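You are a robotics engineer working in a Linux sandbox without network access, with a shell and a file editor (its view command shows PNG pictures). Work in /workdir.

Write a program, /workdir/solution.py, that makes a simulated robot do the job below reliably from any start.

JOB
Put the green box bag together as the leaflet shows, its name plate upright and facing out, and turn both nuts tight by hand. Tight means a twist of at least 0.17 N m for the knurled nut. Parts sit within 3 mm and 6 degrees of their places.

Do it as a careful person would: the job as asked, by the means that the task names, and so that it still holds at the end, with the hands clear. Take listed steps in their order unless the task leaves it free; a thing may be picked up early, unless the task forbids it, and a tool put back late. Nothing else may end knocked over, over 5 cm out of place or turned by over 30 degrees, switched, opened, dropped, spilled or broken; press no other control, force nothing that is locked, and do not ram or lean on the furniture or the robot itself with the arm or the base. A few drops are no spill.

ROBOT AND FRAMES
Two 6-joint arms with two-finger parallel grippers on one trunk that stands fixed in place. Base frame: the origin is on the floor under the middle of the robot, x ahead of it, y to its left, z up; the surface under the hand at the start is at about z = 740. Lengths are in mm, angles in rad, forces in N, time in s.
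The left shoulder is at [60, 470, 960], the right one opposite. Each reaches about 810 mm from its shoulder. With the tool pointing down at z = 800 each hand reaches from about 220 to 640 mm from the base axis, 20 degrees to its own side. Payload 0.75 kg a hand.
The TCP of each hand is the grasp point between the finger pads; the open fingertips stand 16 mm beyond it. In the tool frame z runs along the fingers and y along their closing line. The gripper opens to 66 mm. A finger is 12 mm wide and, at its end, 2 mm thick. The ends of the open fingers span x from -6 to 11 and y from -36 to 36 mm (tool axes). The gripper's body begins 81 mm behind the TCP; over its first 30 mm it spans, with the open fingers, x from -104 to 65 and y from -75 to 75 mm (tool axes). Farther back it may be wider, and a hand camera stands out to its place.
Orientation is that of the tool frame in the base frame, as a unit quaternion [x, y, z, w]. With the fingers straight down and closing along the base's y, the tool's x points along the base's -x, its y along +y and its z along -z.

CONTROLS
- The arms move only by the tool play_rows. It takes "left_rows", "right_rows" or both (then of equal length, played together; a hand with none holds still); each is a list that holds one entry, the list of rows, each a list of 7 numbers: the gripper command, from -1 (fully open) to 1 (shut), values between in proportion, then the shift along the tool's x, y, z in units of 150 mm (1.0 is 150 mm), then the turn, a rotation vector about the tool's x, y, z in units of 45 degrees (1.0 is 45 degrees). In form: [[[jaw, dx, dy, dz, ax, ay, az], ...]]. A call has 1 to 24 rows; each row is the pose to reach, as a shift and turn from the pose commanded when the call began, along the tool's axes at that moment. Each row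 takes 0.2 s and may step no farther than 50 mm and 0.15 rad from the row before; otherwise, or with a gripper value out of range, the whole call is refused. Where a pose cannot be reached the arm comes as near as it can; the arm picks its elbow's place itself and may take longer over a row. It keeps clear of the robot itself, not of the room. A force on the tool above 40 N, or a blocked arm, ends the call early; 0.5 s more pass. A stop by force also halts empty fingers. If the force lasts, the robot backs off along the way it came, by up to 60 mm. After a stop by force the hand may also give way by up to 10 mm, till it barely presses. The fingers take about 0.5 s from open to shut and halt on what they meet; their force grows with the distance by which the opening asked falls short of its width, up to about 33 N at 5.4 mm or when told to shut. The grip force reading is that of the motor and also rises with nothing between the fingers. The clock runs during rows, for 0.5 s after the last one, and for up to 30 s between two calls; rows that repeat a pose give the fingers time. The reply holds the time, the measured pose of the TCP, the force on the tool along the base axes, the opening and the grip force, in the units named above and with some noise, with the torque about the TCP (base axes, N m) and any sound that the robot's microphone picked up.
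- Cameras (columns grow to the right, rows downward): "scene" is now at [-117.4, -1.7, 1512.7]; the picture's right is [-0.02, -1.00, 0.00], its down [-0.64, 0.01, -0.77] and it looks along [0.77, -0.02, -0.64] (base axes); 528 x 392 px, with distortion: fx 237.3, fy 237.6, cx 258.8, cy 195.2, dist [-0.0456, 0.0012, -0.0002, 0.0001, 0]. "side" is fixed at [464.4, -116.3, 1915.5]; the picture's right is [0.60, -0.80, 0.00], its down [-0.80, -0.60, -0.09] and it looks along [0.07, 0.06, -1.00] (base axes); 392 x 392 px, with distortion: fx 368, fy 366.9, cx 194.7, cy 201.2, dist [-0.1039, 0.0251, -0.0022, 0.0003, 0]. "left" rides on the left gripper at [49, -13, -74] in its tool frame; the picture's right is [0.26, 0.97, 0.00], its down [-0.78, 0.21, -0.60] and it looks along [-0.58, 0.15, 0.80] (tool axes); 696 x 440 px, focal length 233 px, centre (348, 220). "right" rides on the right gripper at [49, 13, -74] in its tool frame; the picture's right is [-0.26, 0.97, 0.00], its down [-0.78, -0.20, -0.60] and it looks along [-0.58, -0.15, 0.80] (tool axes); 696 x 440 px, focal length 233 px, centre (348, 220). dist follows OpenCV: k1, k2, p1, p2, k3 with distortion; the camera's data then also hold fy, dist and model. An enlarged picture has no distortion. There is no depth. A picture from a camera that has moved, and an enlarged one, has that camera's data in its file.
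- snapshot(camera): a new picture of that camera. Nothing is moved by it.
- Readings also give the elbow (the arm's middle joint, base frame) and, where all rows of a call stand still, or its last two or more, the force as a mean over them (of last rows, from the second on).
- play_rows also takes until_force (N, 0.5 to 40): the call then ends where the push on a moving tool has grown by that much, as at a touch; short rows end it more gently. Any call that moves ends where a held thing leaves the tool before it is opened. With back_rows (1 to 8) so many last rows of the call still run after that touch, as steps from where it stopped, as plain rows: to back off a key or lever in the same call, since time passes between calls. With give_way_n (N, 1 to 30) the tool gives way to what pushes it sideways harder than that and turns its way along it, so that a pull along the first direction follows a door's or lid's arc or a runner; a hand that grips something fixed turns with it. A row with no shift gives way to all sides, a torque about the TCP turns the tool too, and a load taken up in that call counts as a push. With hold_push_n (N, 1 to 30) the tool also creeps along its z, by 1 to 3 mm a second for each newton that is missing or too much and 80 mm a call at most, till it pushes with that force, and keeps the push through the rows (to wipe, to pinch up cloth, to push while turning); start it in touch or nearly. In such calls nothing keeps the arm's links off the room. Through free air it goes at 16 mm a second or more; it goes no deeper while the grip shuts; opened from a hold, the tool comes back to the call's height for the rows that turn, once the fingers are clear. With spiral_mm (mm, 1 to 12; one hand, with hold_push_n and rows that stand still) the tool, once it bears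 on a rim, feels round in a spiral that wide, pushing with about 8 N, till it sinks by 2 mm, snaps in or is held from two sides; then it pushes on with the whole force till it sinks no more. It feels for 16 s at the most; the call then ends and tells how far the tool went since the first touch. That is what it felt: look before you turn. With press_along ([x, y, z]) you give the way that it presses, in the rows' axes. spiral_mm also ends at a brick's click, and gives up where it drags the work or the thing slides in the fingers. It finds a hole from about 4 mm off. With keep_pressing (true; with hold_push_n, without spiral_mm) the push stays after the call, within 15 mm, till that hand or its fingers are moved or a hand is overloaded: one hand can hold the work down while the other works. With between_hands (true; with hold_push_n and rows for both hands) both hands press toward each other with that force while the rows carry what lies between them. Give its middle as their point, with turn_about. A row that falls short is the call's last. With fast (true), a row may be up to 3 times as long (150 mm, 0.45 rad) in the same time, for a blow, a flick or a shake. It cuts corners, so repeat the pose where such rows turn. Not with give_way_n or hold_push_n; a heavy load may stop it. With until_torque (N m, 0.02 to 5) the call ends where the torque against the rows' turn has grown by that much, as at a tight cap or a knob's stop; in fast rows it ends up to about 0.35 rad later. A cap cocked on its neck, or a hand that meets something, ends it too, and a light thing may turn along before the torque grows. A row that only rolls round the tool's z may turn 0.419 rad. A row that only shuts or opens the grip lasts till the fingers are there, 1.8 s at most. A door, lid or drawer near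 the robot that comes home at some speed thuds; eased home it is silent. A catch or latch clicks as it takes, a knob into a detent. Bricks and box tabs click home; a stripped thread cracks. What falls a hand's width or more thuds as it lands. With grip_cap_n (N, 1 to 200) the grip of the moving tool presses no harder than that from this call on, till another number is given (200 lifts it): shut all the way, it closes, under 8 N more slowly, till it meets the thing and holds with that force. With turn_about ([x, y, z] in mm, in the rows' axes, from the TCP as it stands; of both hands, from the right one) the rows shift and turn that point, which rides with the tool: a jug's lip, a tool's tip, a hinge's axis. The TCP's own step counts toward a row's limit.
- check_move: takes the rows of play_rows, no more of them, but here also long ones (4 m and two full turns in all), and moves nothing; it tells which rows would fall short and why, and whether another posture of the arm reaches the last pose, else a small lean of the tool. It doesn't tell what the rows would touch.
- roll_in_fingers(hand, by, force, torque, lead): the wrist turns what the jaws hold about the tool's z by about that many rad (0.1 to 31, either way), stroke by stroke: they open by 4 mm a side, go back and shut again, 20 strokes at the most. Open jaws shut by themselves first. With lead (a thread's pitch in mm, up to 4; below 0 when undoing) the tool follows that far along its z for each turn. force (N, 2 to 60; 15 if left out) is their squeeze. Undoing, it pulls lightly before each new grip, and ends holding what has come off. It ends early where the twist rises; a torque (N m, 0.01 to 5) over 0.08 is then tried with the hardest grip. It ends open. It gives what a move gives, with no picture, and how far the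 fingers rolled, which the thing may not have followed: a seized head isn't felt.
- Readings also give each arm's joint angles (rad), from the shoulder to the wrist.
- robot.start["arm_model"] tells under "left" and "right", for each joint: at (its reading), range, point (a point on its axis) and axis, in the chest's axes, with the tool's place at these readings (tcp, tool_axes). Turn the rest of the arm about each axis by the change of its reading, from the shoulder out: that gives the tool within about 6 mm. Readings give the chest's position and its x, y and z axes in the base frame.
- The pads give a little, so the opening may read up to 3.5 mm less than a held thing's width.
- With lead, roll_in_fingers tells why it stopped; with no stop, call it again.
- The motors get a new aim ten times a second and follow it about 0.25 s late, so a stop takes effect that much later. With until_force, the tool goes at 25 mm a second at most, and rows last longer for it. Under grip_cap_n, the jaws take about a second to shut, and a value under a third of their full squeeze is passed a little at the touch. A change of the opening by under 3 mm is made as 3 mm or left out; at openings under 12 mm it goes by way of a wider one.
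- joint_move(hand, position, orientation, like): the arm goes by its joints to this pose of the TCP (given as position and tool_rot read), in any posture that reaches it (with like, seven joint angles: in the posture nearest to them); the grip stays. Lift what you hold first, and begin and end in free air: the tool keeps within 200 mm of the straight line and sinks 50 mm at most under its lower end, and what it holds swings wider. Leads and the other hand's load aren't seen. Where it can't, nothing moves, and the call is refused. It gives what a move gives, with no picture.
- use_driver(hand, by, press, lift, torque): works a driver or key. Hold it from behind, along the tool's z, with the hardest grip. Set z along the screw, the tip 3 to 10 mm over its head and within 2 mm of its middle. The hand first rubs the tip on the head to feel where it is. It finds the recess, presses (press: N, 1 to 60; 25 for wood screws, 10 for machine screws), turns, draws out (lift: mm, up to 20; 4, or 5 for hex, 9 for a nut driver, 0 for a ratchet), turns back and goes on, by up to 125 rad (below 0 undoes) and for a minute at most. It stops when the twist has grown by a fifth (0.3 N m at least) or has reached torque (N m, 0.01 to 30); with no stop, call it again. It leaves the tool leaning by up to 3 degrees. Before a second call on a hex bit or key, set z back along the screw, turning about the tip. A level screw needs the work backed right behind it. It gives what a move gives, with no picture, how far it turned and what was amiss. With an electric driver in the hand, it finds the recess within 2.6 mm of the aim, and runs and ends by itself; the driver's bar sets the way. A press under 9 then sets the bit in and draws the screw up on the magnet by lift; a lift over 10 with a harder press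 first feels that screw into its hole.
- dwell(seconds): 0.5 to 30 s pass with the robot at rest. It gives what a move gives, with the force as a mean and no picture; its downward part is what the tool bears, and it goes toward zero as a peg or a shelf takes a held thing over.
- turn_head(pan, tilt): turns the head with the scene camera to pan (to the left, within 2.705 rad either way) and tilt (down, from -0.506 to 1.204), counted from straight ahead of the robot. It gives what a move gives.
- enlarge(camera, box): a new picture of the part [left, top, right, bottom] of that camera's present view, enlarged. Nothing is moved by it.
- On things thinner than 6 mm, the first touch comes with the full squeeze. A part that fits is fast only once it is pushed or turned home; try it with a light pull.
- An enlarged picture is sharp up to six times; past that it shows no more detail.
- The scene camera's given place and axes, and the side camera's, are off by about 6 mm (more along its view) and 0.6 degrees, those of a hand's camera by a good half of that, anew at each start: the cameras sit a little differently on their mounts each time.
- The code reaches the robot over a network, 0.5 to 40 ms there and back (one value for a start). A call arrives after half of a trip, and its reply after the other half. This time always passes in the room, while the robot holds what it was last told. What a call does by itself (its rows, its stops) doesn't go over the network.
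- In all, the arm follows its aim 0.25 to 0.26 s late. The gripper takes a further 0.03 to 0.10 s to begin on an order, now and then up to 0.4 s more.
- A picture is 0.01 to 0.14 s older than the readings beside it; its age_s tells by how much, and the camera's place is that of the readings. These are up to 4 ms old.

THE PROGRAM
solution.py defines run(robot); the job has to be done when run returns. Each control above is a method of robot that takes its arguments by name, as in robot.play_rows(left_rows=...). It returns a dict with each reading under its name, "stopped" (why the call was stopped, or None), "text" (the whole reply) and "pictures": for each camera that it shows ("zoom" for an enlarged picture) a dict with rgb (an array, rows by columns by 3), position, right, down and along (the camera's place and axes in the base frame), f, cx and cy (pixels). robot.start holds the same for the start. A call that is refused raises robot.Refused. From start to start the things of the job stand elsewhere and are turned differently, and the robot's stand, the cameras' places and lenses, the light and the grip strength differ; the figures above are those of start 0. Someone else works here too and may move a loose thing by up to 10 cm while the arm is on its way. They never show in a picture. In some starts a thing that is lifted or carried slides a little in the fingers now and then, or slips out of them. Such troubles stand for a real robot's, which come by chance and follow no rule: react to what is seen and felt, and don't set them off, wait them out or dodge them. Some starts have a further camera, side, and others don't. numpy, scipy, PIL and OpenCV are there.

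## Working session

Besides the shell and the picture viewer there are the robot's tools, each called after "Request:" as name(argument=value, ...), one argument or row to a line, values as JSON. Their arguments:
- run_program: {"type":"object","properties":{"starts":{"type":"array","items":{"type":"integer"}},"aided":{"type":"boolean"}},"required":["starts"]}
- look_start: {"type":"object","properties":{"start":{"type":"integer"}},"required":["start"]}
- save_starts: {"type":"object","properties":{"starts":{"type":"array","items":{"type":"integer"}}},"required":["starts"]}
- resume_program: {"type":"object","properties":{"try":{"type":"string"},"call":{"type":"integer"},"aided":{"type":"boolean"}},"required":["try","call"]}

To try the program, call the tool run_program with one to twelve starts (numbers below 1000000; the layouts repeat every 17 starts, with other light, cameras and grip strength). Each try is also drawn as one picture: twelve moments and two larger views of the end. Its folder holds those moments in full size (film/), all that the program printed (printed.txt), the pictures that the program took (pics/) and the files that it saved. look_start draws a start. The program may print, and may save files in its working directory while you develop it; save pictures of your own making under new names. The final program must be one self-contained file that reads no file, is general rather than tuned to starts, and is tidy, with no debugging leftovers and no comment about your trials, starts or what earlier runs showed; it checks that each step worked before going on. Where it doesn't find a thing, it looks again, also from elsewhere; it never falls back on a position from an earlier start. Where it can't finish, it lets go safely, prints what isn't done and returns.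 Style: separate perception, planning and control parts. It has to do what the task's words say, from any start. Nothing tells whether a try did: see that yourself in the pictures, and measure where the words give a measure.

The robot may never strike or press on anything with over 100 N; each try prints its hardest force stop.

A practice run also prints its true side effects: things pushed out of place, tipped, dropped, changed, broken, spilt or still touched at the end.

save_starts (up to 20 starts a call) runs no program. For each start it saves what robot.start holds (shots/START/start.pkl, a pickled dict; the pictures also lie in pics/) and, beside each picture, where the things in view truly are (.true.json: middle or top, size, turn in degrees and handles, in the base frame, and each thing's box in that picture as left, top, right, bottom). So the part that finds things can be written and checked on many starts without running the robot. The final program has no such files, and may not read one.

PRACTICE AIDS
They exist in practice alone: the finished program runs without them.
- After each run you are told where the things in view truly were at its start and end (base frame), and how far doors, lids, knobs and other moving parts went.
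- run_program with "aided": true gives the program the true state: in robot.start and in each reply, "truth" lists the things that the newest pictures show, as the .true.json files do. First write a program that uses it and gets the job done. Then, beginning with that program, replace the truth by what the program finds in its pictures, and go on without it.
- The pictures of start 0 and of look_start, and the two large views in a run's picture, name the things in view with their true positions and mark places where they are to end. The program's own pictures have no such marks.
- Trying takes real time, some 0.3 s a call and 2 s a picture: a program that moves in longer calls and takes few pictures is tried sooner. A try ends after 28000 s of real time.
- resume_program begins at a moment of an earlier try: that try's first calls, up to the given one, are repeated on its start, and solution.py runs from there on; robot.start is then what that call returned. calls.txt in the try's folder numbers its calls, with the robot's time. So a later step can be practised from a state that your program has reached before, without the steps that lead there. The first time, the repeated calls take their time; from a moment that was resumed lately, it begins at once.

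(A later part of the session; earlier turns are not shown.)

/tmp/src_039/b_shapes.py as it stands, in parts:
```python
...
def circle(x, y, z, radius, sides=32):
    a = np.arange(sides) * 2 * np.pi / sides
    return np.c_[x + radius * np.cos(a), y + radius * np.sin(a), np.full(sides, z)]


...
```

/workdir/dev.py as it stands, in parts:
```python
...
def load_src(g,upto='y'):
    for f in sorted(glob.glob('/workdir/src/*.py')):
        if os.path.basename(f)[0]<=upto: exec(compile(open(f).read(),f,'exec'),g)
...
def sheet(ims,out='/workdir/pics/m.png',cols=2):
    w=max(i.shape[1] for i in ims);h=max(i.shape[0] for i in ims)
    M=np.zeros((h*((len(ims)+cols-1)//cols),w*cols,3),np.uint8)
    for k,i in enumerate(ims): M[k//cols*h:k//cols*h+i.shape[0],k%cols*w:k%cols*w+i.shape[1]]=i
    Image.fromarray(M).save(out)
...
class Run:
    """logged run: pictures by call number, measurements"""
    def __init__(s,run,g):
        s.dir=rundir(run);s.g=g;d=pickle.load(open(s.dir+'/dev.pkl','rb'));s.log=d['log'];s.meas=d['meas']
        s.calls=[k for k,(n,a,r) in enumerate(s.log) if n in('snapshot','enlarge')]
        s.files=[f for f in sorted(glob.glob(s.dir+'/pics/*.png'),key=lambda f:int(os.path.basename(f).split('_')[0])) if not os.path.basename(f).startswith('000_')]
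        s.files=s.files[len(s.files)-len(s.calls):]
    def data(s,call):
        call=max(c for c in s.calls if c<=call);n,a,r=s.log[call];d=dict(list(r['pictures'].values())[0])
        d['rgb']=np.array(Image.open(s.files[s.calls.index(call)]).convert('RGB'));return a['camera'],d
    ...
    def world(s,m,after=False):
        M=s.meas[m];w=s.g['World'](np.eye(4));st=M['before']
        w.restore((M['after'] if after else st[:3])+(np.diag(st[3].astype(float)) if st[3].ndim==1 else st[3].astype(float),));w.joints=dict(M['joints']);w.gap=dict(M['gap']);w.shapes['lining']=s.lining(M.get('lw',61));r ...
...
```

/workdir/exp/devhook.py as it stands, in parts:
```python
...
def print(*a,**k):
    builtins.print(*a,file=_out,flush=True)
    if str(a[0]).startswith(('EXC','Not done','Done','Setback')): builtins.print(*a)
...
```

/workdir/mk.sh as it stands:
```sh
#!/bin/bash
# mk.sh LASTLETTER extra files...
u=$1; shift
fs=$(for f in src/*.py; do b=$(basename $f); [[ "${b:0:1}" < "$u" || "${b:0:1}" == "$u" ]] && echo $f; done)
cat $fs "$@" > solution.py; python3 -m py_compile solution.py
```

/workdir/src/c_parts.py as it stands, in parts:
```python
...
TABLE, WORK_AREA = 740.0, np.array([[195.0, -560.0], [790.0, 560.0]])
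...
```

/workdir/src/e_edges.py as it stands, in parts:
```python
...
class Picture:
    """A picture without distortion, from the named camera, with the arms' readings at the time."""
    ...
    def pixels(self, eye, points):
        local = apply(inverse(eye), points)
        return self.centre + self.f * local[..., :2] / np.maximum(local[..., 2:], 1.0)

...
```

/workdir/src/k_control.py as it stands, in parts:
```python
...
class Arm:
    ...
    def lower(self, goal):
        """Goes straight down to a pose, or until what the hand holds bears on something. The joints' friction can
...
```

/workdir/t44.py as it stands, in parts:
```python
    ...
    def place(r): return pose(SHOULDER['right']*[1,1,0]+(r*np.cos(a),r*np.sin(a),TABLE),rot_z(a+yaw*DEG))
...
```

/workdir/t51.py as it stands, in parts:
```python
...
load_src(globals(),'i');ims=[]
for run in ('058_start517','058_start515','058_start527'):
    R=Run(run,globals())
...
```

View /workdir/runs/059_start611/film.png

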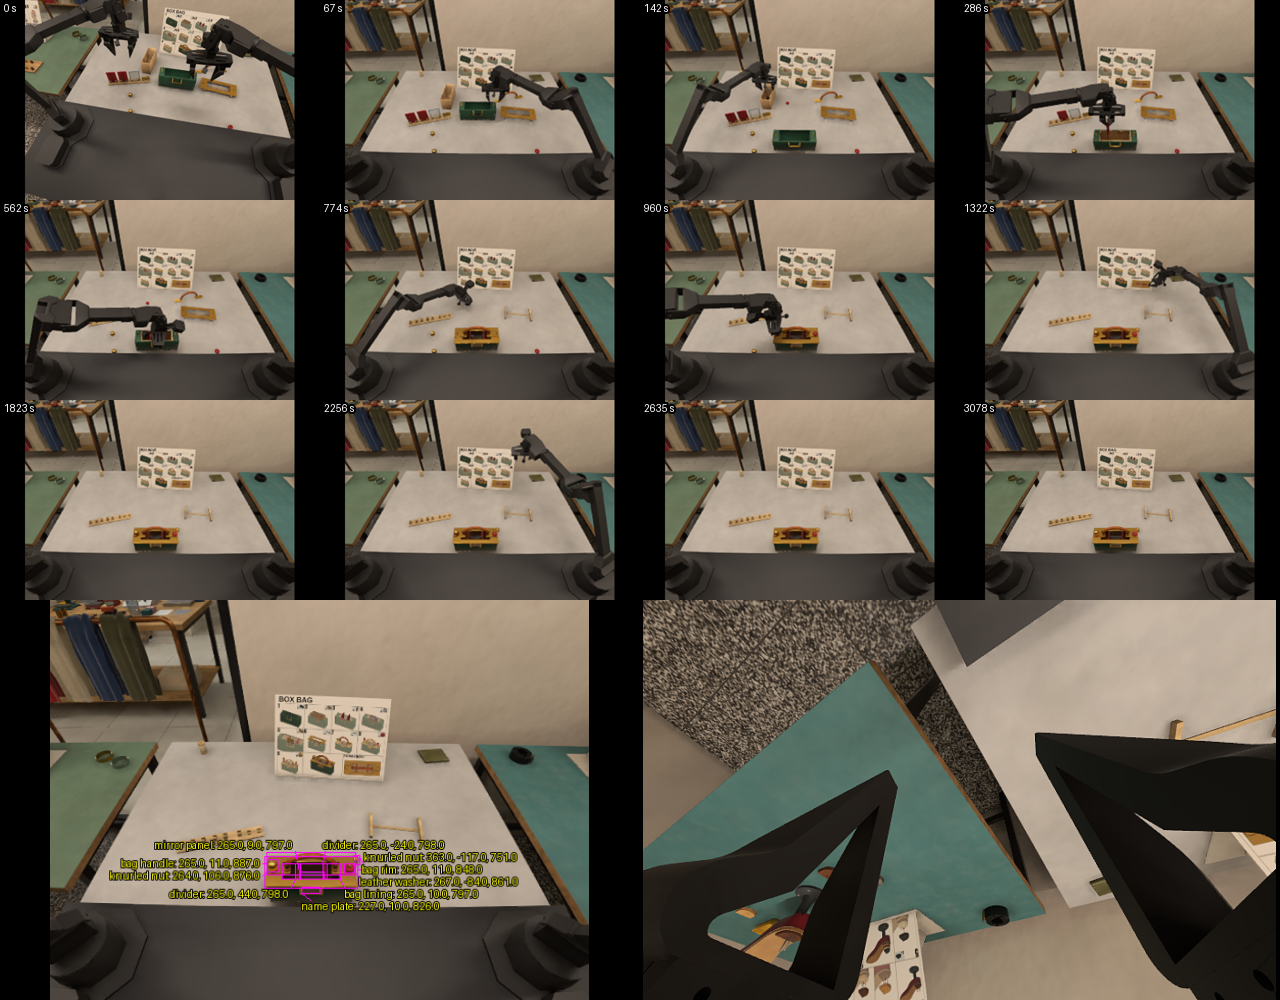

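```bash
cd /workdir && cat src/g_search.py | sed -n 1,285p
```

```text
# =============================================================================
# Perception: finding things on the table by colour and outline
# =============================================================================

MAYBE = 0.3
# Hue (degrees, as against the table's colour), its range, and the least strength of colour.
HUES = {"green": (152, 25, 0.2), "red": (-3, 20, 0.45), "brass": (72, 10, 0.3), "tan": (56, 9, 0.17),
        "amber": (47, 13, 0.42)}


def template(bodies, count=110):
    """Points just inside and a little outside the outer edges of some (shape, pose) bodies, with their materials."""
    columns = []
    for shape, place in bodies:
        inside, outside = (shape.at + way * unit(shape.n1 + shape.n2) for way in (-2.0, 5.0))
        hull = ConvexHull(shape.points).equations
        exposed = (outside @ hull[:, :3].T + hull[:, 3]).max(1) > 2
        telling = shape.trusted & (shape.outer < 0) & (shape.inner != MATERIAL["steel"])
        weights = shape.length * telling * (0.1 + exposed)
        columns.append((apply(place, inside), apply(place, outside), shape.inner, weights))
    inside, outside, materials, lengths = map(np.concatenate, zip(*columns))
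    sums = np.cumsum(lengths / np.sqrt(np.bincount(materials, lengths)[materials] + 1e-9))
    pick = np.searchsorted(sums, (np.arange(count) + 0.5) / count * sums[-1])
    return inside[pick], outside[pick], materials[pick]


def likenesses(tones, table_tones):
    """For each material, how much a picture's tones look like it, going by tones that are mostly the table's."""
    tones = tones - np.median(table_tones[table_tones[:, 2] >= np.percentile(table_tones[:, 2], 40)], 0)
    hue, strength, dark = np.arctan2(tones[..., 1], tones[..., 0]), norm(tones[..., :2]), tones[..., 2] < -0.75
    maps = {name: np.exp(-0.5 * (wrapped(hue - middle * DEG) / (reach * DEG)) ** 4)
            * np.clip(2 * strength / least - 1.3, 0, 1) for name, (middle, reach, least) in HUES.items()}
    maps["brass"] = np.maximum(maps["brass"], (tones[..., 2] > -0.1) & (strength > 0.25) & (abs(hue - 1.6) < 0.45))
    maps["steel"] = np.clip((-tones[..., :2] @ (0.88, 0.47) - 0.018) / 0.035, 0, 1) * (tones[..., 1] < 0.04)
    maps["table"] = np.exp(-(strength / 0.075) ** 4) * ~dark * (1 - maps["steel"])
    maps["black"] = dark & (strength < 0.17)
    return {MATERIAL[name]: values.astype(np.float32) for name, values in maps.items()}


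class Sorted:
    """A picture sorted into materials. What is dark or taken up by a known body may hide anything."""

    def __init__(self, picture, eye, known):
        self.picture, self.eye = picture, eye
        table = picture.pixels(eye, box(*np.linspace(*WORK_AREA, 60).T, (TABLE,)))[None]
        maps = likenesses(tone(picture.smooth), tone(picture.colours(table))[picture.holds(table)])
        unknown = self._taken_up(known) | (maps[MATERIAL["black"]] > 0)
        self.maps = {material: np.where(unknown, np.float32(MAYBE), values) for material, values in maps.items()}

    def _taken_up(self, bodies):
        mask = np.zeros(self.picture.size[::-1], np.uint8)
        for shape, place in bodies:
            for corners in shape.corners:
                corners = apply(place, corners)
                if apply(inverse(self.eye), corners)[:, 2].min() > 20:
                    cv2.fillConvexPoly(mask, cv2.convexHull(self.picture.pixels(self.eye, corners).astype(np.int32)), 1)
        return cv2.dilate(mask, np.ones((5, 5), np.uint8)) > 0

    def likeness(self, material, points):
        """How likely the material is at a table (two axes) of points; below zero where they are out of view."""
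        pixels = self.picture.pixels(self.eye, points).astype(np.float32)
        values = cv2.remap(self.maps[material], pixels, None, cv2.INTER_LINEAR, borderMode=cv2.BORDER_REPLICATE)
        return np.where(self.picture.holds(pixels, 0), values, np.float32(-1))


class Overview:
    """Some pictures of the table, in which to try a thing at every place and turn."""

    CELL, BORDER = 3.0, 50

    def __init__(self, pictures, world, known):
        self.views = [Sorted(picture, world.place(picture.camera), world.bodies(known)) for picture in pictures]
        low, high = WORK_AREA[0] - self.BORDER * self.CELL, WORK_AREA[1] + self.BORDER * self.CELL
        self.grid = np.stack(np.meshgrid(*map(np.arange, low, high, [self.CELL] * 2), indexing="ij"), -1)
        self.levels = {}

    def _likeness(self, material, points):
        values = np.max([view.likeness(material, points) for view in self.views], 0)
        return np.where(values < 0, np.float32(MAYBE), values)

    def _level(self, material, z):
        if (material, z) not in self.levels:
            points = np.dstack([self.grid, np.full(self.grid.shape[:2], TABLE + z)])
            self.levels[material, z] = self._likeness(material, points)
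        return self.levels[material, z]

    def score(self, bodies):
        """How much of some bodies shows at their place; well under MAYBE means that they aren't there."""
        points, _, materials = template(bodies)
        return sum(self._likeness(m, points[None, materials == m]).sum() for m in set(materials)) / len(points)

    def matches(self, bodies, turns, most=3):
        """The best (score, pose) for a group of bodies that stands on the table, at one of the turns."""
        inside, outside, materials = template(bodies)
        rows, columns = np.array(self.grid.shape[:2]) - 2 * self.BORDER
        scores = np.zeros((len(turns), rows, columns), np.float32)
        for points, weight in ((outside, -0.5), (inside, 1.0)):
            levels = [self._level(m, 3 * round(z / 3)) for m, z in zip(materials, points[:, 2])]
            for score, yaw in zip(scores, turns):
                cells = np.round((points @ rot_z(yaw).T)[:, :2] / self.CELL).astype(int) + self.BORDER
                total = sum(level[i:i + rows, j:j + columns] for level, (i, j) in zip(levels, cells))
                score += weight / len(points) * total
        found = []
        for _ in range(most):
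            k, i, j = np.unravel_index(scores.argmax(), scores.shape)
            at = self.grid[i + self.BORDER, j + self.BORDER]
            found.append((scores[k, i, j], pose((*at, TABLE), rot_z(turns[k]))))
            scores[:, max(i - 6, 0):i + 7, max(j - 6, 0):j + 7] = 0
        return [(score, place) for score, place in found if score > 0.25]


def guesses(overview, name, load):
    """Poses that the colours suggest for a thing that stands upright and carries a load of parts, best first."""
    kind = kind_of(name)
    loads = [(kind_of(part).shape, offset) for part, offset in load.items()
             if name != "bag" or part in ("rim", "handle")]
    turns = [0.0] if kind.is_round else np.arange(0, 360 / len(kind.alike), 4) * DEG
    return [place for _, place in overview.matches([(kind.shape, np.eye(4))] + loads, turns)]


# =============================================================================
# Perception: finding a part that may lie anyhow
# =============================================================================

class Evidence:
    """Where a picture shows each material and the known things don't account for it (up to 1), and where they do
    account for what it shows (down to -1)."""

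    STEP = 2

    def __init__(self, picture, world):
        self.picture, self.eye = picture, world.place(picture.camera)
        grid = np.dstack(np.meshgrid(*(np.arange(0, n, self.STEP) for n in picture.size)))
        self.rays = np.dstack([(grid - picture.centre) / picture.f, np.ones(grid.shape[:2])]) @ self.eye[:3, :3].T
        origin = self.eye[:3, 3]
        bodies = [body for body in world.in_the_way(picture.camera, None) if body[0] is not SHADE]
        depth, expected = (a.reshape(grid.shape[:2]) for a in cast(bodies, origin, self.rays.reshape(-1, 3))[:2])
        to_table = (TABLE - origin[2]) / np.minimum(self.rays[..., 2], -1e-3)
        spots = (origin + self.rays * to_table[..., None])[..., :2]
        bare = np.isinf(depth) & ((spots > WORK_AREA[0] - 20) & (spots < WORK_AREA[1])).all(-1)
        self.depth = np.minimum(depth, to_table).astype(np.float32)
        self.scale = picture.f / self.STEP / np.median(to_table)
        tones = tone(picture.colours(grid))
        maps = likenesses(tones, tones[bare] if bare.sum() > 300 else tones.reshape(-1, 3))
        looks = maps | {MATERIAL["steel"]: 1.0}
        known = np.max([self._spread(expected == m, 2.5) * looks[m] for m in np.unique(expected)], 0)
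        maps[MATERIAL["glass"]] = np.maximum(known, 0.3 * (tones[..., 2] > np.median(tones[..., 2]) - 0.75))
        maps[MATERIAL["steel"]] = np.maximum(0.7 * known, maps[MATERIAL["steel"]])
        sharp = np.array([(maps.get(m, known) - known) * (bare | np.isfinite(depth)) for m in MATERIAL.values()])
        sharp = np.array([np.minimum(values, cv2.medianBlur(values, 3)) for values in sharp.astype(np.float32)])
        self.maps = {reach: np.array([self._soften(values, reach) for values in sharp]) for reach in (3.0, 1.2, 0.0)}

    def _spread(self, values, reach):
        size = 2 * round(reach * self.scale) + 1
        return cv2.dilate(values.astype(np.float32), cv2.getStructuringElement(cv2.MORPH_ELLIPSE, (size, size)))

    def _soften(self, values, reach):
        return cv2.GaussianBlur(self._spread(values, reach), (0, 0), max(reach * self.scale, 0.6))

    def score(self, places, skin, reach):
        """How well some poses of a skin cover what is unaccounted for; about 1 if all of it is in plain view."""
        points, normals, materials = skin
        seen = (inverse(self.eye) @ places).astype(np.float32)
        turns = seen[:, :3, :3].transpose(0, 2, 1)
        at = points.astype(np.float32) @ turns + seen[:, None, :3, 3]
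        facing = -np.einsum("npk,npk->np", normals.astype(np.float32) @ turns, at) / norm(at)
        depth, (rows, columns) = np.maximum(at[..., 2], 1), self.depth.shape
        u, v = ((at[..., k] / depth * self.picture.f + self.picture.centre[k]) / self.STEP + 0.5 for k in (0, 1))
        inside = (u > 0) & (u < columns) & (v > 0) & (v < rows) & (depth > 20)
        cell = np.where(inside, v.astype(int) * columns + u.astype(int), 0)
        values = self.maps[reach].reshape(len(MATERIAL), -1)[materials, cell]
        return 4 * np.mean(values * np.maximum(facing, 0) * (inside & (depth < self.depth.ravel()[cell] + 6)), 1)


@lru_cache(None)
def skin_of(kind):
    points, normals, materials = kind.shape.skin(260 if kind is KINDS["mirror"] else 160)
    if kind is KINDS["mirror"]:
        materials = np.where((np.abs(points - kind.shape.middle)[:, ::2] < GLASS).all(1), MATERIAL["glass"], materials)
    return points, normals, materials


def on_table(shape, places, height=0.0):
    """The poses raised or lowered until the shape's lowest point is at a height over the table."""
    places = places.copy()
    places[..., 2, 3] = TABLE + height - (places[..., 2, :3] @ shape.hull.T).min(-1)
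    return places


def height_of(shape, places):
    return places[..., 2, 3] - on_table(shape, places)[..., 2, 3]


class PoseSearch:
    """Tries a part in all poses against the evidence of some pictures, not far from where it was last known."""

    def __init__(self, name, views, near):
        self.kind, self.views, self.near = kind_of(name), views, near
        self.shape, self.skin, self.rng = self.kind.shape, skin_of(self.kind), np.random.default_rng(0)

    def middles(self, places):
        return places[..., :3, :3] @ self.shape.middle + places[..., :3, 3]

    def score(self, places, reach=0.0):
        flat = places.reshape(-1, 4, 4)
        total = np.concatenate([sum(view.score(part, self.skin, reach) for view in self.views)
                                for part in np.array_split(flat, len(flat) // 2000 + 1)])
        far = np.maximum(norm((self.middles(flat) - self.near)[:, :2]) - 150, 0)
        return (total - far / 2000 - np.minimum(height_of(self.shape, flat), 30) / 200).reshape(places.shape[:-2])

    def _seeds(self, view, count):
        """Poses that put some point of the part on a telling pixel; most of them rest on the table."""
        rng, (points, _, materials) = self.rng, self.skin
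        material = np.bincount(materials[materials != MATERIAL["glass"]]).argmax()
        chances = np.maximum(view.maps[0.0][material] - 0.2, 1e-9).ravel().astype(float)
        rays = view.rays.reshape(-1, 3)[rng.choice(len(chances), count, p=chances / chances.sum())]
        tilts = rng.normal(size=(count, 3)) * rng.choice([0, 0, 0.15, 0.4, 2], count)[:, None]
        places = np.array(self.kind.rests)[rng.integers(len(self.kind.rests), size=count)]
        places[:, :3, :3] = (Rotation.from_rotvec(np.outer(rng.uniform(0, 2 * np.pi, count), UP))
                             * Rotation.from_rotvec(tilts)).as_matrix() @ places[:, :3, :3]
        places = on_table(self.shape, places, rng.uniform(0, 125, count) * (rng.random(count) < 0.25))
        offsets = np.einsum("nij,nj->ni", places[:, :3, :3], rng.choice(points[materials == material], count))
        ways = (places[:, 2, 3] + offsets[:, 2] - view.eye[2, 3]) / np.minimum(rays[:, 2], -1e-3)
        places[:, :3, 3] = view.eye[:3, 3] + rays * ways[:, None] - offsets
        return places

    def _distinct(self, places, most, reach, apart, marks=None):
        """The best of the poses that differ by more than some mm at some marks (if none: at the part's ends)."""
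        places = places[np.argsort(-self.score(places, reach))[:1500]]
        if marks is None:
            axis = np.outer((0, 1), self.shape.high * UP)
            marks = axis if self.kind.is_round else box(*zip(self.shape.low, self.shape.high))
        outline = np.array([(places @ alike)[:, :3] @ np.c_[marks, np.ones(len(marks))].T for alike in self.kind.alike])
        left, picked = np.ones(len(places), bool), []
        while left.any() and len(picked) < most:
            picked.append(left.argmax())
            left &= np.linalg.norm(outline - outline[0, picked[-1]], axis=2).max(2).min(0) > apart
        return places[picked]

    def climb(self, places, reach, size, rounds, level=False):
        """Improves each pose by random steps of about a size (mm) that shrink; level: only along the table."""
        ways = np.r_[1, 1, 1 - level, np.r_[1 - level, 1 - level, 1] / np.clip(self.shape.high[0], 8, 45)]
        for size in size * np.geomspace(1, 0.4, rounds):
            steps = self.rng.normal(size=(len(places), 36, 6)) * size * ways
            steps *= self.rng.random(steps.shape) < 0.6
            steps[:, 0] = 0
            draws = np.repeat(places[:, None], 36, 1)
            turns = Rotation.from_rotvec(steps[..., 3:].reshape(-1, 3)).as_matrix().reshape(-1, 36, 3, 3)
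            draws[..., :3, :3] = turns @ draws[..., :3, :3]
            draws[..., :3, 3] += self.middles(places)[:, None] + steps[..., :3] - self.middles(draws)
            draws = on_table(self.shape, draws, np.maximum(height_of(self.shape, draws), 0))
            places = draws[np.arange(len(places)), self.score(draws, reach).argmax(1)]
        return places

    def best(self, most, by_middle=False):
        """The poses that fit best, however the part may be supported; by_middle: each at a spot of its own."""
        size = min(norm(self.shape.high - self.shape.low) / 14, 8)
        spots = self.shape.middle[None] if by_middle else None
        places = np.vstack([self._seeds(view, 16000 // len(self.views)) for view in self.views])
        for count, reach, step, rounds in ((50, 3.0, 1, 7), (20, 1.2, 0.5, 9), (10, 0.0, 0.25, 12)):
            places = self._distinct(places, count, reach, (1 + step) * size, spots)
            places = self.climb(places, reach, step * size, rounds)
        return self._distinct(places, most, 0.0, 50 if by_middle else 1.5 * size, spots)

    def _at_rest(self, rest, middle):
        """Poses in one of the ways to rest on the table. Colours tell where a round part is, but hardly its turn."""
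        yaws = np.arange(0, 360, 360 if self.kind.is_round and is_upright(rest) else 24) * DEG
        places = np.array([pose((0, 0, TABLE), rot_z(yaw)) @ rest for yaw in yaws])
        places[:, :2, 3] += (middle - self.middles(places))[:, :2]
        if self.kind.is_round:
            return places
        places = self.climb(self.climb(places, 3.0, 8, 8, True), 1.2, 2, 6, True)
        return self._distinct(self.climb(places, 0.0, 1, 6, True), 2, 0.0, 12)

    def guesses(self):
        """Poses for the edges to choose from, each with how far it may be off and how much it is favoured."""
        kind, free = self.kind, list(self.best(3))
        resting = [place for rest in kind.rests for place in self._at_rest(rest, self.middles(free[0]))]
        found = [(place @ flip, spread(2, 2, 4, 4), 0.0) for place in free + resting * (not kind.is_round)
                 for flip in kind.flips[:1 if kind.is_flat else 2]]
        found += [(place, spread(2, 0.2, 0.1, 0.1) if is_upright(place) else spread(2, 0.5, 4, 8), 0.05)
                  for place in resting * kind.is_round]
        return [guess for guess in found if self.score(guess[0]) > 0.55 * self.score(free[0])]
```

```bash
cd /workdir && ./mk.sh m exp/devhook.py && echo built
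```

```text
built
```

Request:
run_program(
  starts=[611],
)

```text
start 611: the program ran to its end; ended at 1695 s after 949 calls; force stops 0; side effects: none; picture: runs/060_start611/film.png
truly, at the start (base frame, mm): bag lining middle [606.0, 202.0, 788.0], turned 175.0 degrees; divider middle [414.0, 399.0, 791.0], turned -75.0 degrees; divider middle [432.0, 334.0, 791.0], turned -75.0 degrees; mirror panel middle [451.0, 264.0, 790.0], turned -75.0 degrees; name plate middle [469.0, 199.0, 762.0], turned -75.0 degrees; bag rim middle [489.0, -264.0, 757.0], turned -97.0 degrees; bag handle middle [631.0, -225.0, 776.0], turned -76.0 degrees; leather washer middle [583.0, 71.0, 744.0], turned -107.0 degrees; leather washer middle [231.0, -323.0, 744.0], turned 149.0 degrees; knurled nut middle [224.0, 231.0, 751.0], turned -66.0 degrees; knurled nut middle [333.0, 264.0, 751.0], turned -82.0 degrees; panel holder middle [441.0, 301.0, 752.0], turned -75.0 degrees; box bag middle [466.0, 0.0, 807.0], turned -90.0 degrees; rim rest middle [489.0, -264.0, 747.0], turned -97.0 degrees
truly, at the end (base frame, mm): bag lining middle [268.0, 5.0, 797.0], turned 90.0 degrees; divider middle [268.0, 39.0, 798.0], turned 0.0 degrees; divider middle [268.0, -30.0, 798.0], turned 0.0 degrees; mirror panel middle [268.0, 4.0, 797.0], turned -90.0 degrees; name plate middle [230.0, 5.0, 825.0], turned -90.0 degrees; bag rim middle [268.0, 6.0, 847.0], turned -89.0 degrees; bag handle middle [267.0, 5.0, 886.0], turned 90.0 degrees; leather washer middle [267.0, 100.0, 860.0], turned -172.0 degrees; leather washer middle [268.0, -90.0, 860.0], turned 68.0 degrees; knurled nut middle [268.0, -90.0, 876.0], turned -127.0 degrees; knurled nut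 middle [267.0, 100.0, 876.0], turned -48.0 degrees
Done: the bag is put together, and both nuts are tight
```

```bash
cd /workdir && awk '$2>1100 && $2<1640' runs/059_start611/calls.txt | awk '{printf "%s:%s:%s ", $1,int($2),substr($4,1,1)}'; echo; ls runs/059_start611/pics | sed 's/\..*//' | sort -un | awk -F_ '$1>600 && $1<900' | tr '\n' ' '; cat mont.py
```

```text
597:1100:p 598:1102:p 599:1104:p 600:1104:e 601:1111:p 602:1111:e 603:1114:p 604:1116:p 605:1119:p 606:1120:p 607:1122:p 608:1124:p 609:1126:p 610:1126:e 611:1131:p 612:1135:p 613:1136:j 614:1136:e 615:1136:e 616:1136:e 617:1137:p 618:1143:p 619:1146:p 620:1146:e 621:1147:p 622:1152:p 623:1155:p 624:1156:j 625:1157:p 626:1157:e 627:1157:e 628:1157:e 629:1157:e 630:1157:e 631:1158:e 632:1158:e 633:1160:p 634:1161:p 635:1161:e 636:1162:e 637:1162:e 638:1162:e 639:1162:e 640:1162:e 641:1162:e 642:1168:p 643:1168:e 644:1173:p 645:1174:j 646:1180:p 647:1181:p 648:1181:e 649:1187:p 650:1189:p 651:1190:j 652:1191:e 653:1191:e 654:1191:e 655:1197:p 656:1198:p 657:1198:e 658:1204:p 659:1206:p 660:1207:j 661:1212:p 662:1214:p 663:1214:e 664:1220:p 665:1222:p 666:1223:j 667:1230:p 668:1232:p 669:1232:e 670:1238:p 671:1240:p 672:1241:j 673:1246:p 674:1249:p 675:1249:e 676:1255:p 677:1258:p 678:1259:j 679:1266:p 680:1268:p 681:1268:e 682:1273:p 683:1275:p 684:1276:j 685:1282:p 686:1284:p 687:1284:e 688:1290:p 689:1293:p 690:1293:j 691:1301:p 692:1303:p 693:1303:e 694:1308:p 695:1310:p 696:1311:j 697:1319:p 698:1321:p 699:1321:e 700:1326:p 701:1329:p 702:1329:j 703:1337:p 704:1339:p 705:1339:e 706:1345:p 707:1347:p 708:1347:j 709:1350:e 710:1350:e 711:1354:p 712:1354:s 713:1357:p 714:1357:s 715:1362:p 716:1362:s 717:1367:p 718:1368:p 719:1369:j 720:1373:p 721:1373:s 722:1376:p 723:1376:s 724:1381:p 725:1381:s 726:1386:p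 727:1387:p 728:1388:j 729:1394:e 730:1394:e 731:1400:p 732:1402:p 733:1402:e 734:1407:p 735:1410:p 736:1410:j 737:1416:p 738:1418:p 739:1418:e 740:1424:p 741:1426:p 742:1427:j 743:1434:p 744:1436:p 745:1436:e 746:1442:p 747:1444:p 748:1445:j 749:1450:p 750:1453:p 751:1453:e 752:1458:p 753:1462:p 754:1462:j 755:1474:p 756:1476:p 757:1476:e 758:1482:p 759:1484:p 760:1484:j 761:1499:p 762:1501:p 763:1501:e 764:1506:p 765:1508:p 766:1509:j 767:1519:p 768:1520:p 769:1520:e 770:1520:e 771:1520:e 772:1520:e 773:1520:e 774:1520:e 775:1521:e 776:1526:p 777:1526:e 778:1532:p 779:1532:j 780:1538:p 781:1540:p 782:1540:e 783:1546:p 784:1548:p 785:1548:j 786:1550:e 787:1550:e 788:1550:e 789:1555:p 790:1557:p 791:1557:e 792:1563:p 793:1565:p 794:1566:j 795:1571:p 796:1574:p 797:1574:e 798:1579:p 799:1581:p 800:1582:j 801:1590:p 802:1592:p 803:1592:e 804:1597:p 805:1599:p 806:1600:j 807:1606:p 808:1609:p 809:1609:e 810:1614:p 811:1617:p 812:1618:j 813:1626:p 814:1628:p 815:1628:e 816:1633:p 817:1635:p 818:1636:j 
601_zoom 608_zoom 615_zoom 623_zoom 630_zoom 642_zoom 643_zoom 644_zoom 645_zoom 646_zoom 650_zoom 655_zoom 659_zoom 661_zoom 669_zoom 674_zoom 675_zoom 676_zoom 680_zoom 686_zoom 687_zoom 688_zoom 689_zoom 690_zoom 691_zoom 692_zoom 695_zoom 696_zoom 697_zoom 698_zoom 699_zoom 700_zoom 701_zoom 703_zoom 708_zoom 712_zoom 714_zoom 715_zoom 718_zoom 724_zoom 730_zoom 736_zoom 743_zoom 749_zoom 755_zoom 762_zoom 768_zoom 772_zoom 773_zoom 775_left 777_left 779_left 784_right 786_right 788_right 792_zoom 794_zoom 797_zoom 803_zoom 809_zoom 815_zoom 822_zoom 828_zoom 834_zoom 835_zoom 836_zoom 837_zoom 838_zoom 839_zoom 840_zoom 842_zoom 847_zoom 851_zoom 852_zoom 853_zoom 857_zoom 863_zoom 869_zoom 875_zoom 881_zoom 888_zoom 894_zoom import sys
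from PIL import Image, ImageDraw
def mont(files,out,cols=2,rot=None,scale=1):
    ims=[Image.open(f).convert('RGB') for f in files]
    ims=[i.rotate(180) if (rot if rot is not None else i.size==(696,440)) else i for i in ims]
    ims=[i.resize((int(i.width*scale),int(i.height*scale)),Image.LANCZOS) for i in ims]
    w=max(i.width for i in ims);h=max(i.height for i in ims)
    M=Image.new('RGB',(w*cols,h*((len(ims)+cols-1)//cols)))
    for k,i in enumerate(ims):
        ImageDraw.Draw(i).text((3,3),files[k].split('/')[-1],fill=(0,255,255))
        M.paste(i,(k%cols*w,k//cols*h))
    M.save(out)
if __name__=='__main__':
    import glob
    d=sys.argv[1];cols=int(sys.argv[2]);sc=float(sys.argv[3])
    d=glob.glob(f'runs/{d}*')[0]
    mont([glob.glob(f'{d}/pics/{int(n):03d}_*.png')[0] for n in sys.argv[4:]],'pics/m.png',cols,scale=sc)
```

```bash
cd /workdir && python3 mont.py 059_start611 4 0.52 676 680 687 688 689 690 691 692 701 703 708 712 714 715 718 724 730 736 743 749
```

```text
(no output)
```

View /workdir/pics/m.png

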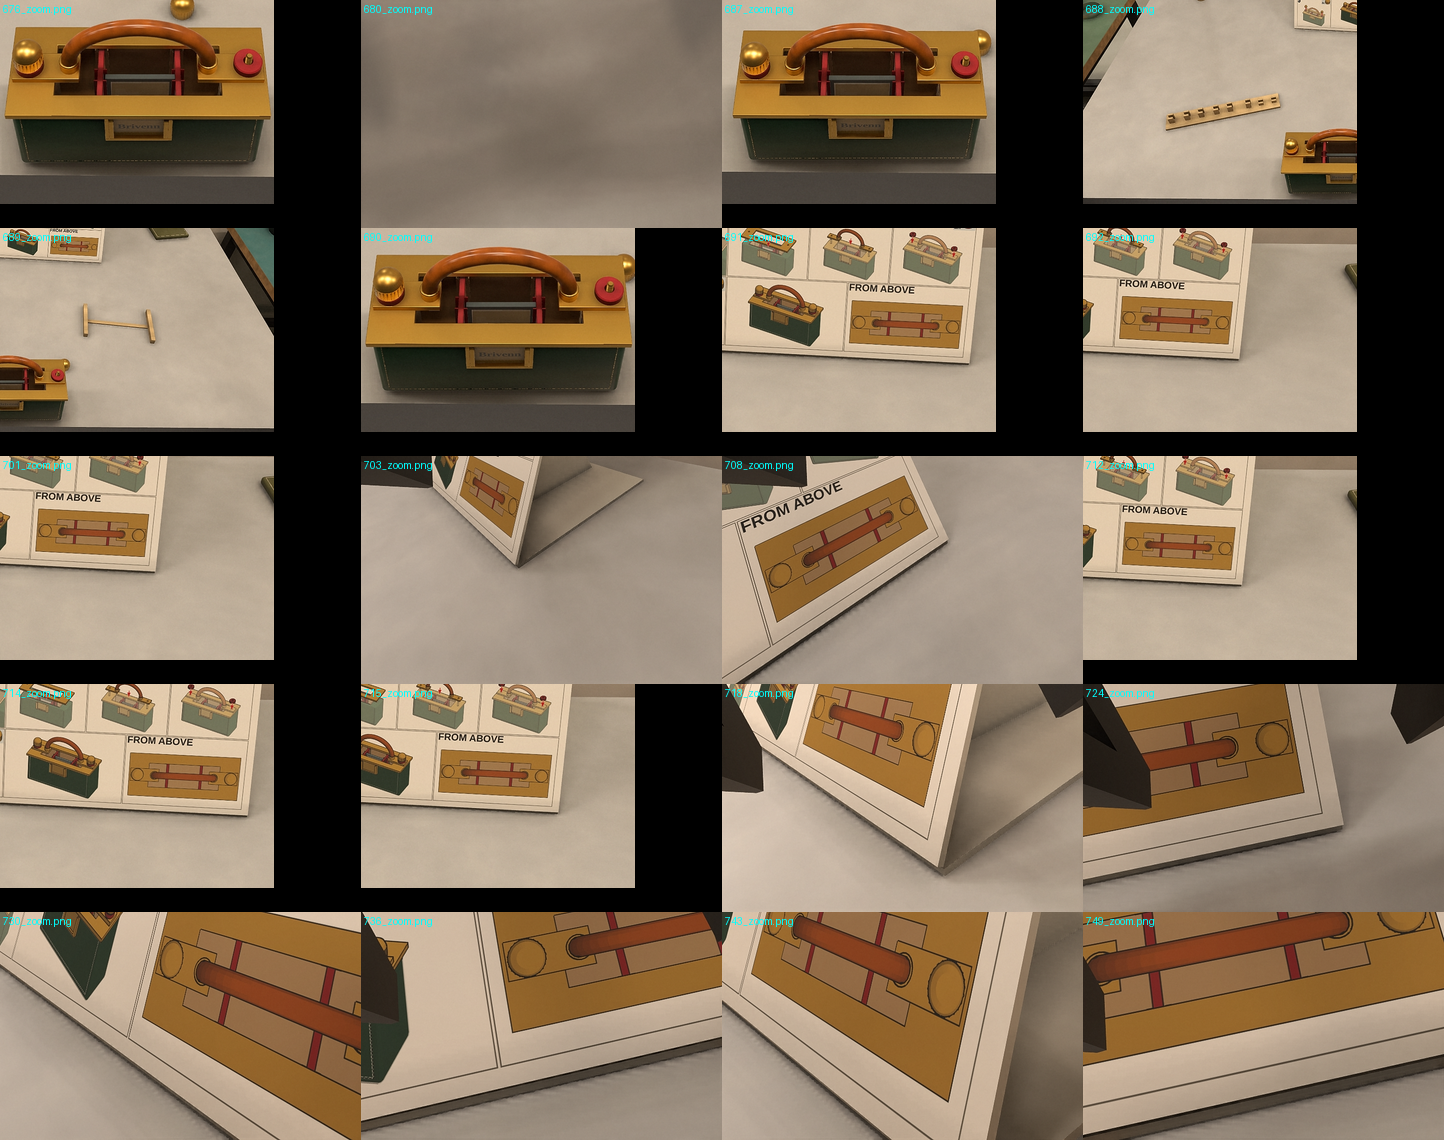

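```bash
cd /workdir; ls shots | tr '\n' ' '; grep -l -i "leaflet" shots/*/pics/*.true.json | wc -l; grep -n "WORK_AREA\|BACK_OF_TABLE" src/*.py | cut -c1-170; sed -n 1,94p src/f_world.py | grep -n "def lose\|def miss\|def forget" -A9; python3 - <<'EOF'
import json,glob
for f in sorted(glob.glob('/workdir/shots/*/pics/*.true.json'))[:400]:
    j=json.load(open(f))
    for t in (j if isinstance(j,list) else j.get('things',j.get('truth',[]))):
        if 'leaflet' in json.dumps(t).lower(): print(f.split('/')[3],f[-20:],json.dumps(t)[:200]);break
EOF
```

```text
0 1 10 11 12 13 14 15 16 2 3 4 5 6 7 8 9 0
src/c_parts.py:7:TABLE, WORK_AREA = 740.0, np.array([[195.0, -560.0], [790.0, 560.0]])
src/f_world.py:43:        self.last_place = {name: pose((*WORK_AREA.mean(0), TABLE)) for name in THINGS}
src/g_search.py:47:        table = picture.pixels(eye, box(*np.linspace(*WORK_AREA, 60).T, (TABLE,)))[None]
src/g_search.py:75:        low, high = WORK_AREA[0] - self.BORDER * self.CELL, WORK_AREA[1] + self.BORDER * self.CELL
src/g_search.py:142:        bare = np.isinf(depth) & ((spots > WORK_AREA[0] - 20) & (spots < WORK_AREA[1])).all(-1)
src/i_planning.py:8:BACK_OF_TABLE = np.array([(780, y, z) for y in range(-350, 351, 10) for z in range(740, 1001, 20)], float)
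src/i_planning.py:27:        self.things = np.vstack([apply(place, shape.cloud) for shape, place in bodies] + [BACK_OF_TABLE])
src/m_job.py:43:        near = np.r_[np.clip(apply(self.world.last_place[name], kind_of(name).shape.middle)[:2], *WORK_AREA), TABLE]
62:    def forget(self, name):
63-        if self.knows(name):
64-            self.last_place[name] = self.place(name)
65-        self.local.pop(name, None)
66-
67:    def lose(self, name):
68-        """A thing may have fallen, and may lie anyhow."""
69-        self.forget(name)
70-        self.upset.add(name)
71-
72:    def miss(self, name):
73-        """A thing isn't seen where it was. The first time, it or its stand has likely just been shifted."""
74-        if name in self.missed:
75-            self.lose(name)
76-        elif not self.in_bag(name):
77-            self.forget(self.parent[name] or name)
78-        self.missed.add(name)
79-
80-    def flip(self, name, flip):
81-        """A thing turns out to lie another way round than was thought."""
```

```bash
cd /workdir && cat > t53.py <<'EOF'
# the scene camera's right table picture of one run per layout, warped onto the table plane
from dev import *
load_src(globals(),'i');seen={};ims=[]
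for d in sorted(glob.glob('runs/05[268]_*')+glob.glob('runs/060*'))[::-1]:
    s=int(d.split('start')[1])
    if s%17 in seen or not os.path.exists(d+'/dev.pkl'): continue
    seen[s%17]=d
for k in sorted(seen):
    R=Run(seen[k][5:],globals());w=R.world(len(R.meas)-1,True);eye=w.place('scene camera')
    cs=[c for c,(n,a,r) in enumerate(R.log) if n=='enlarge' and a['camera']=='scene'][:2]
    X_,Y_=np.meshgrid(np.arange(900,660,-2.),np.arange(330,-330,-2.),indexing='ij');G=np.dstack([X_,Y_,np.full(X_.shape,TABLE)]);out=0
    for c,m in zip(cs,(Y_>=0,Y_<0)):
        cam,dd=R.data(c);p=Picture(cam,dd);out=out+cv2.remap(dd['rgb'][...,:3],p.pixels(eye,G).astype(np.float32),None,cv2.INTER_LINEAR)*m[...,None]
    out=out.astype(np.uint8).copy()
    for x,col in ((790,(255,0,0)),(750,(0,0,255))): out[(900-x)//2,::3]=col
    for sy in (470,-470): cv2.circle(out,((330-sy)//2,(900-60)//2),745//2,(0,160,0),1)
    cv2.putText(out,str(k),(4,14),0,.5,(255,255,0),1);ims.append(out)
sheet(ims,cols=4)
EOF
python3 t53.py
```

```text
(no output)
```

View /workdir/pics/m.png

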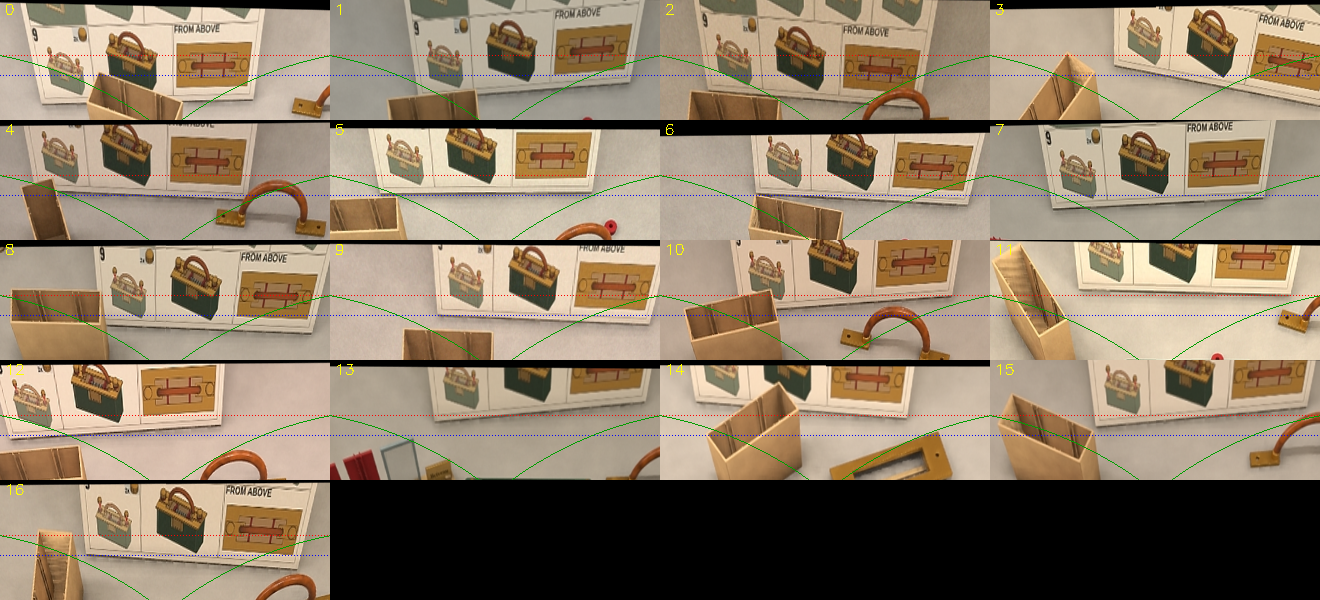

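```bash
cd /workdir
cat > t54.py <<'EOF'
from dev import *
load_src(globals(),'i')
R=Run('058_start517',globals());ims=[]
cs=[c for c,(n,a,r) in enumerate(R.log[:40]) if n=='snapshot'];print(cs,[R.log[c][1]['camera'] for c in cs])
for c in cs:
    cam,d=R.data(c);im=d['rgb'][...,:3].copy()
    if cam=='scene': im=cv2.resize(im[70:200,180:380],None,fx=3.4,fy=3.4,interpolation=cv2.INTER_CUBIC)
    cv2.putText(im,str(c),(4,14),0,.5,(255,255,0),1);ims.append(im)
sheet([ims[0],ims[3],ims[6],ims[4]],cols=2)
EOF
python3 t54.py; sed -n 208,234p src/c_parts.py; sed -n 138,160p src/c_parts.py
```

```text
[2, 16, 18, 20, 25, 27, 30] ['scene', 'left', 'left', 'left', 'right', 'right', 'right']
    "rest": Kind(rest_shape()),
}

# What the two stands carry at first, and where.
STOCK = {"holder": {name: shift(x, 0, 6) for name, x in HOLDER_SLOTS.items()}, "rest": {"rim": shift(z=14)}}

# Where each part sits in the bag, in the leaflet's order.
SEATS = {
    "lining": shift(z=9),
    "divider 1": pose((-33.85, 0, 12), rot_z(90 * DEG)), "divider 2": pose((33.85, 0, 12), rot_z(90 * DEG)),
    "mirror": shift(z=12), "plate": shift(0, -38.6, 70.4), "rim": shift(z=105), "handle": shift(z=111),
    "washer 1": shift(-STUD_X, 0, 117), "washer 2": shift(STUD_X, 0, 117),
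    "nut 1": shift(-STUD_X, 0, 125), "nut 2": shift(STUD_X, 0, 125),
}
THINGS = ("bag", *STOCK, *SEATS)
NUTS = ("nut 1", "nut 2")
THREAD_PITCH = 1.0


class Fit:
    """How a part goes in. entry: how far above its seat it begins to engage. hosts: what it slides into.
    snug: along which of its x and y it has next to no play. bias: where to aim beside the seat, along y.
    last: the way that it slides by itself, because the fingers don't fit into the bag beside it.
    top: where to press if it sticks."""

    def __init__(self, entry, top, hosts=("bag",), snug=(0, 0), bias=0.0, last=0.0):
        self.entry, self.top, self.hosts = entry, top, hosts
        y, z = np.asarray(across, float), np.asarray(inward, float)
        self.frame = pose(point, np.c_[np.cross(y, z), y, z])
        self.width, self.cost, self.steady, self.soft = width, cost, steady, soft


class Kind:
    """A kind of part. alike: the poses in which it looks and fits the same. tumbles: the other ways it may lie.
    A flat part has the same outline however it is flipped."""

    def __init__(self, shape, pinches=(), alike=(np.eye(4),), tumbles=(), is_round=False, is_flat=False):
        self.shape, self.pinches, self.alike, self.is_round, self.is_flat = shape, pinches, alike, is_round, is_flat
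        self.flips = [np.eye(4)] + [half_turn(axis, shape.middle[2]) for axis in (Y, UP, X)]
        self.rests = [shift(z=-(shape.points @ axes[2]).min()) @ pose(axes=axes) for axes in (np.eye(3), *tumbles)]


def half_turn(axis, z=0.0):
    return shift(z=z) @ pose(axes=turn(np.pi * np.asarray(axis))) @ shift(z=-z)


def round_pinches(z, inward=-UP, **traits):
    return [Pinch((0, 0, z), rot_z(a) @ X, 25, rot_z(a) @ inward, **traits) for a in np.arange(12) * 15 * DEG]
```

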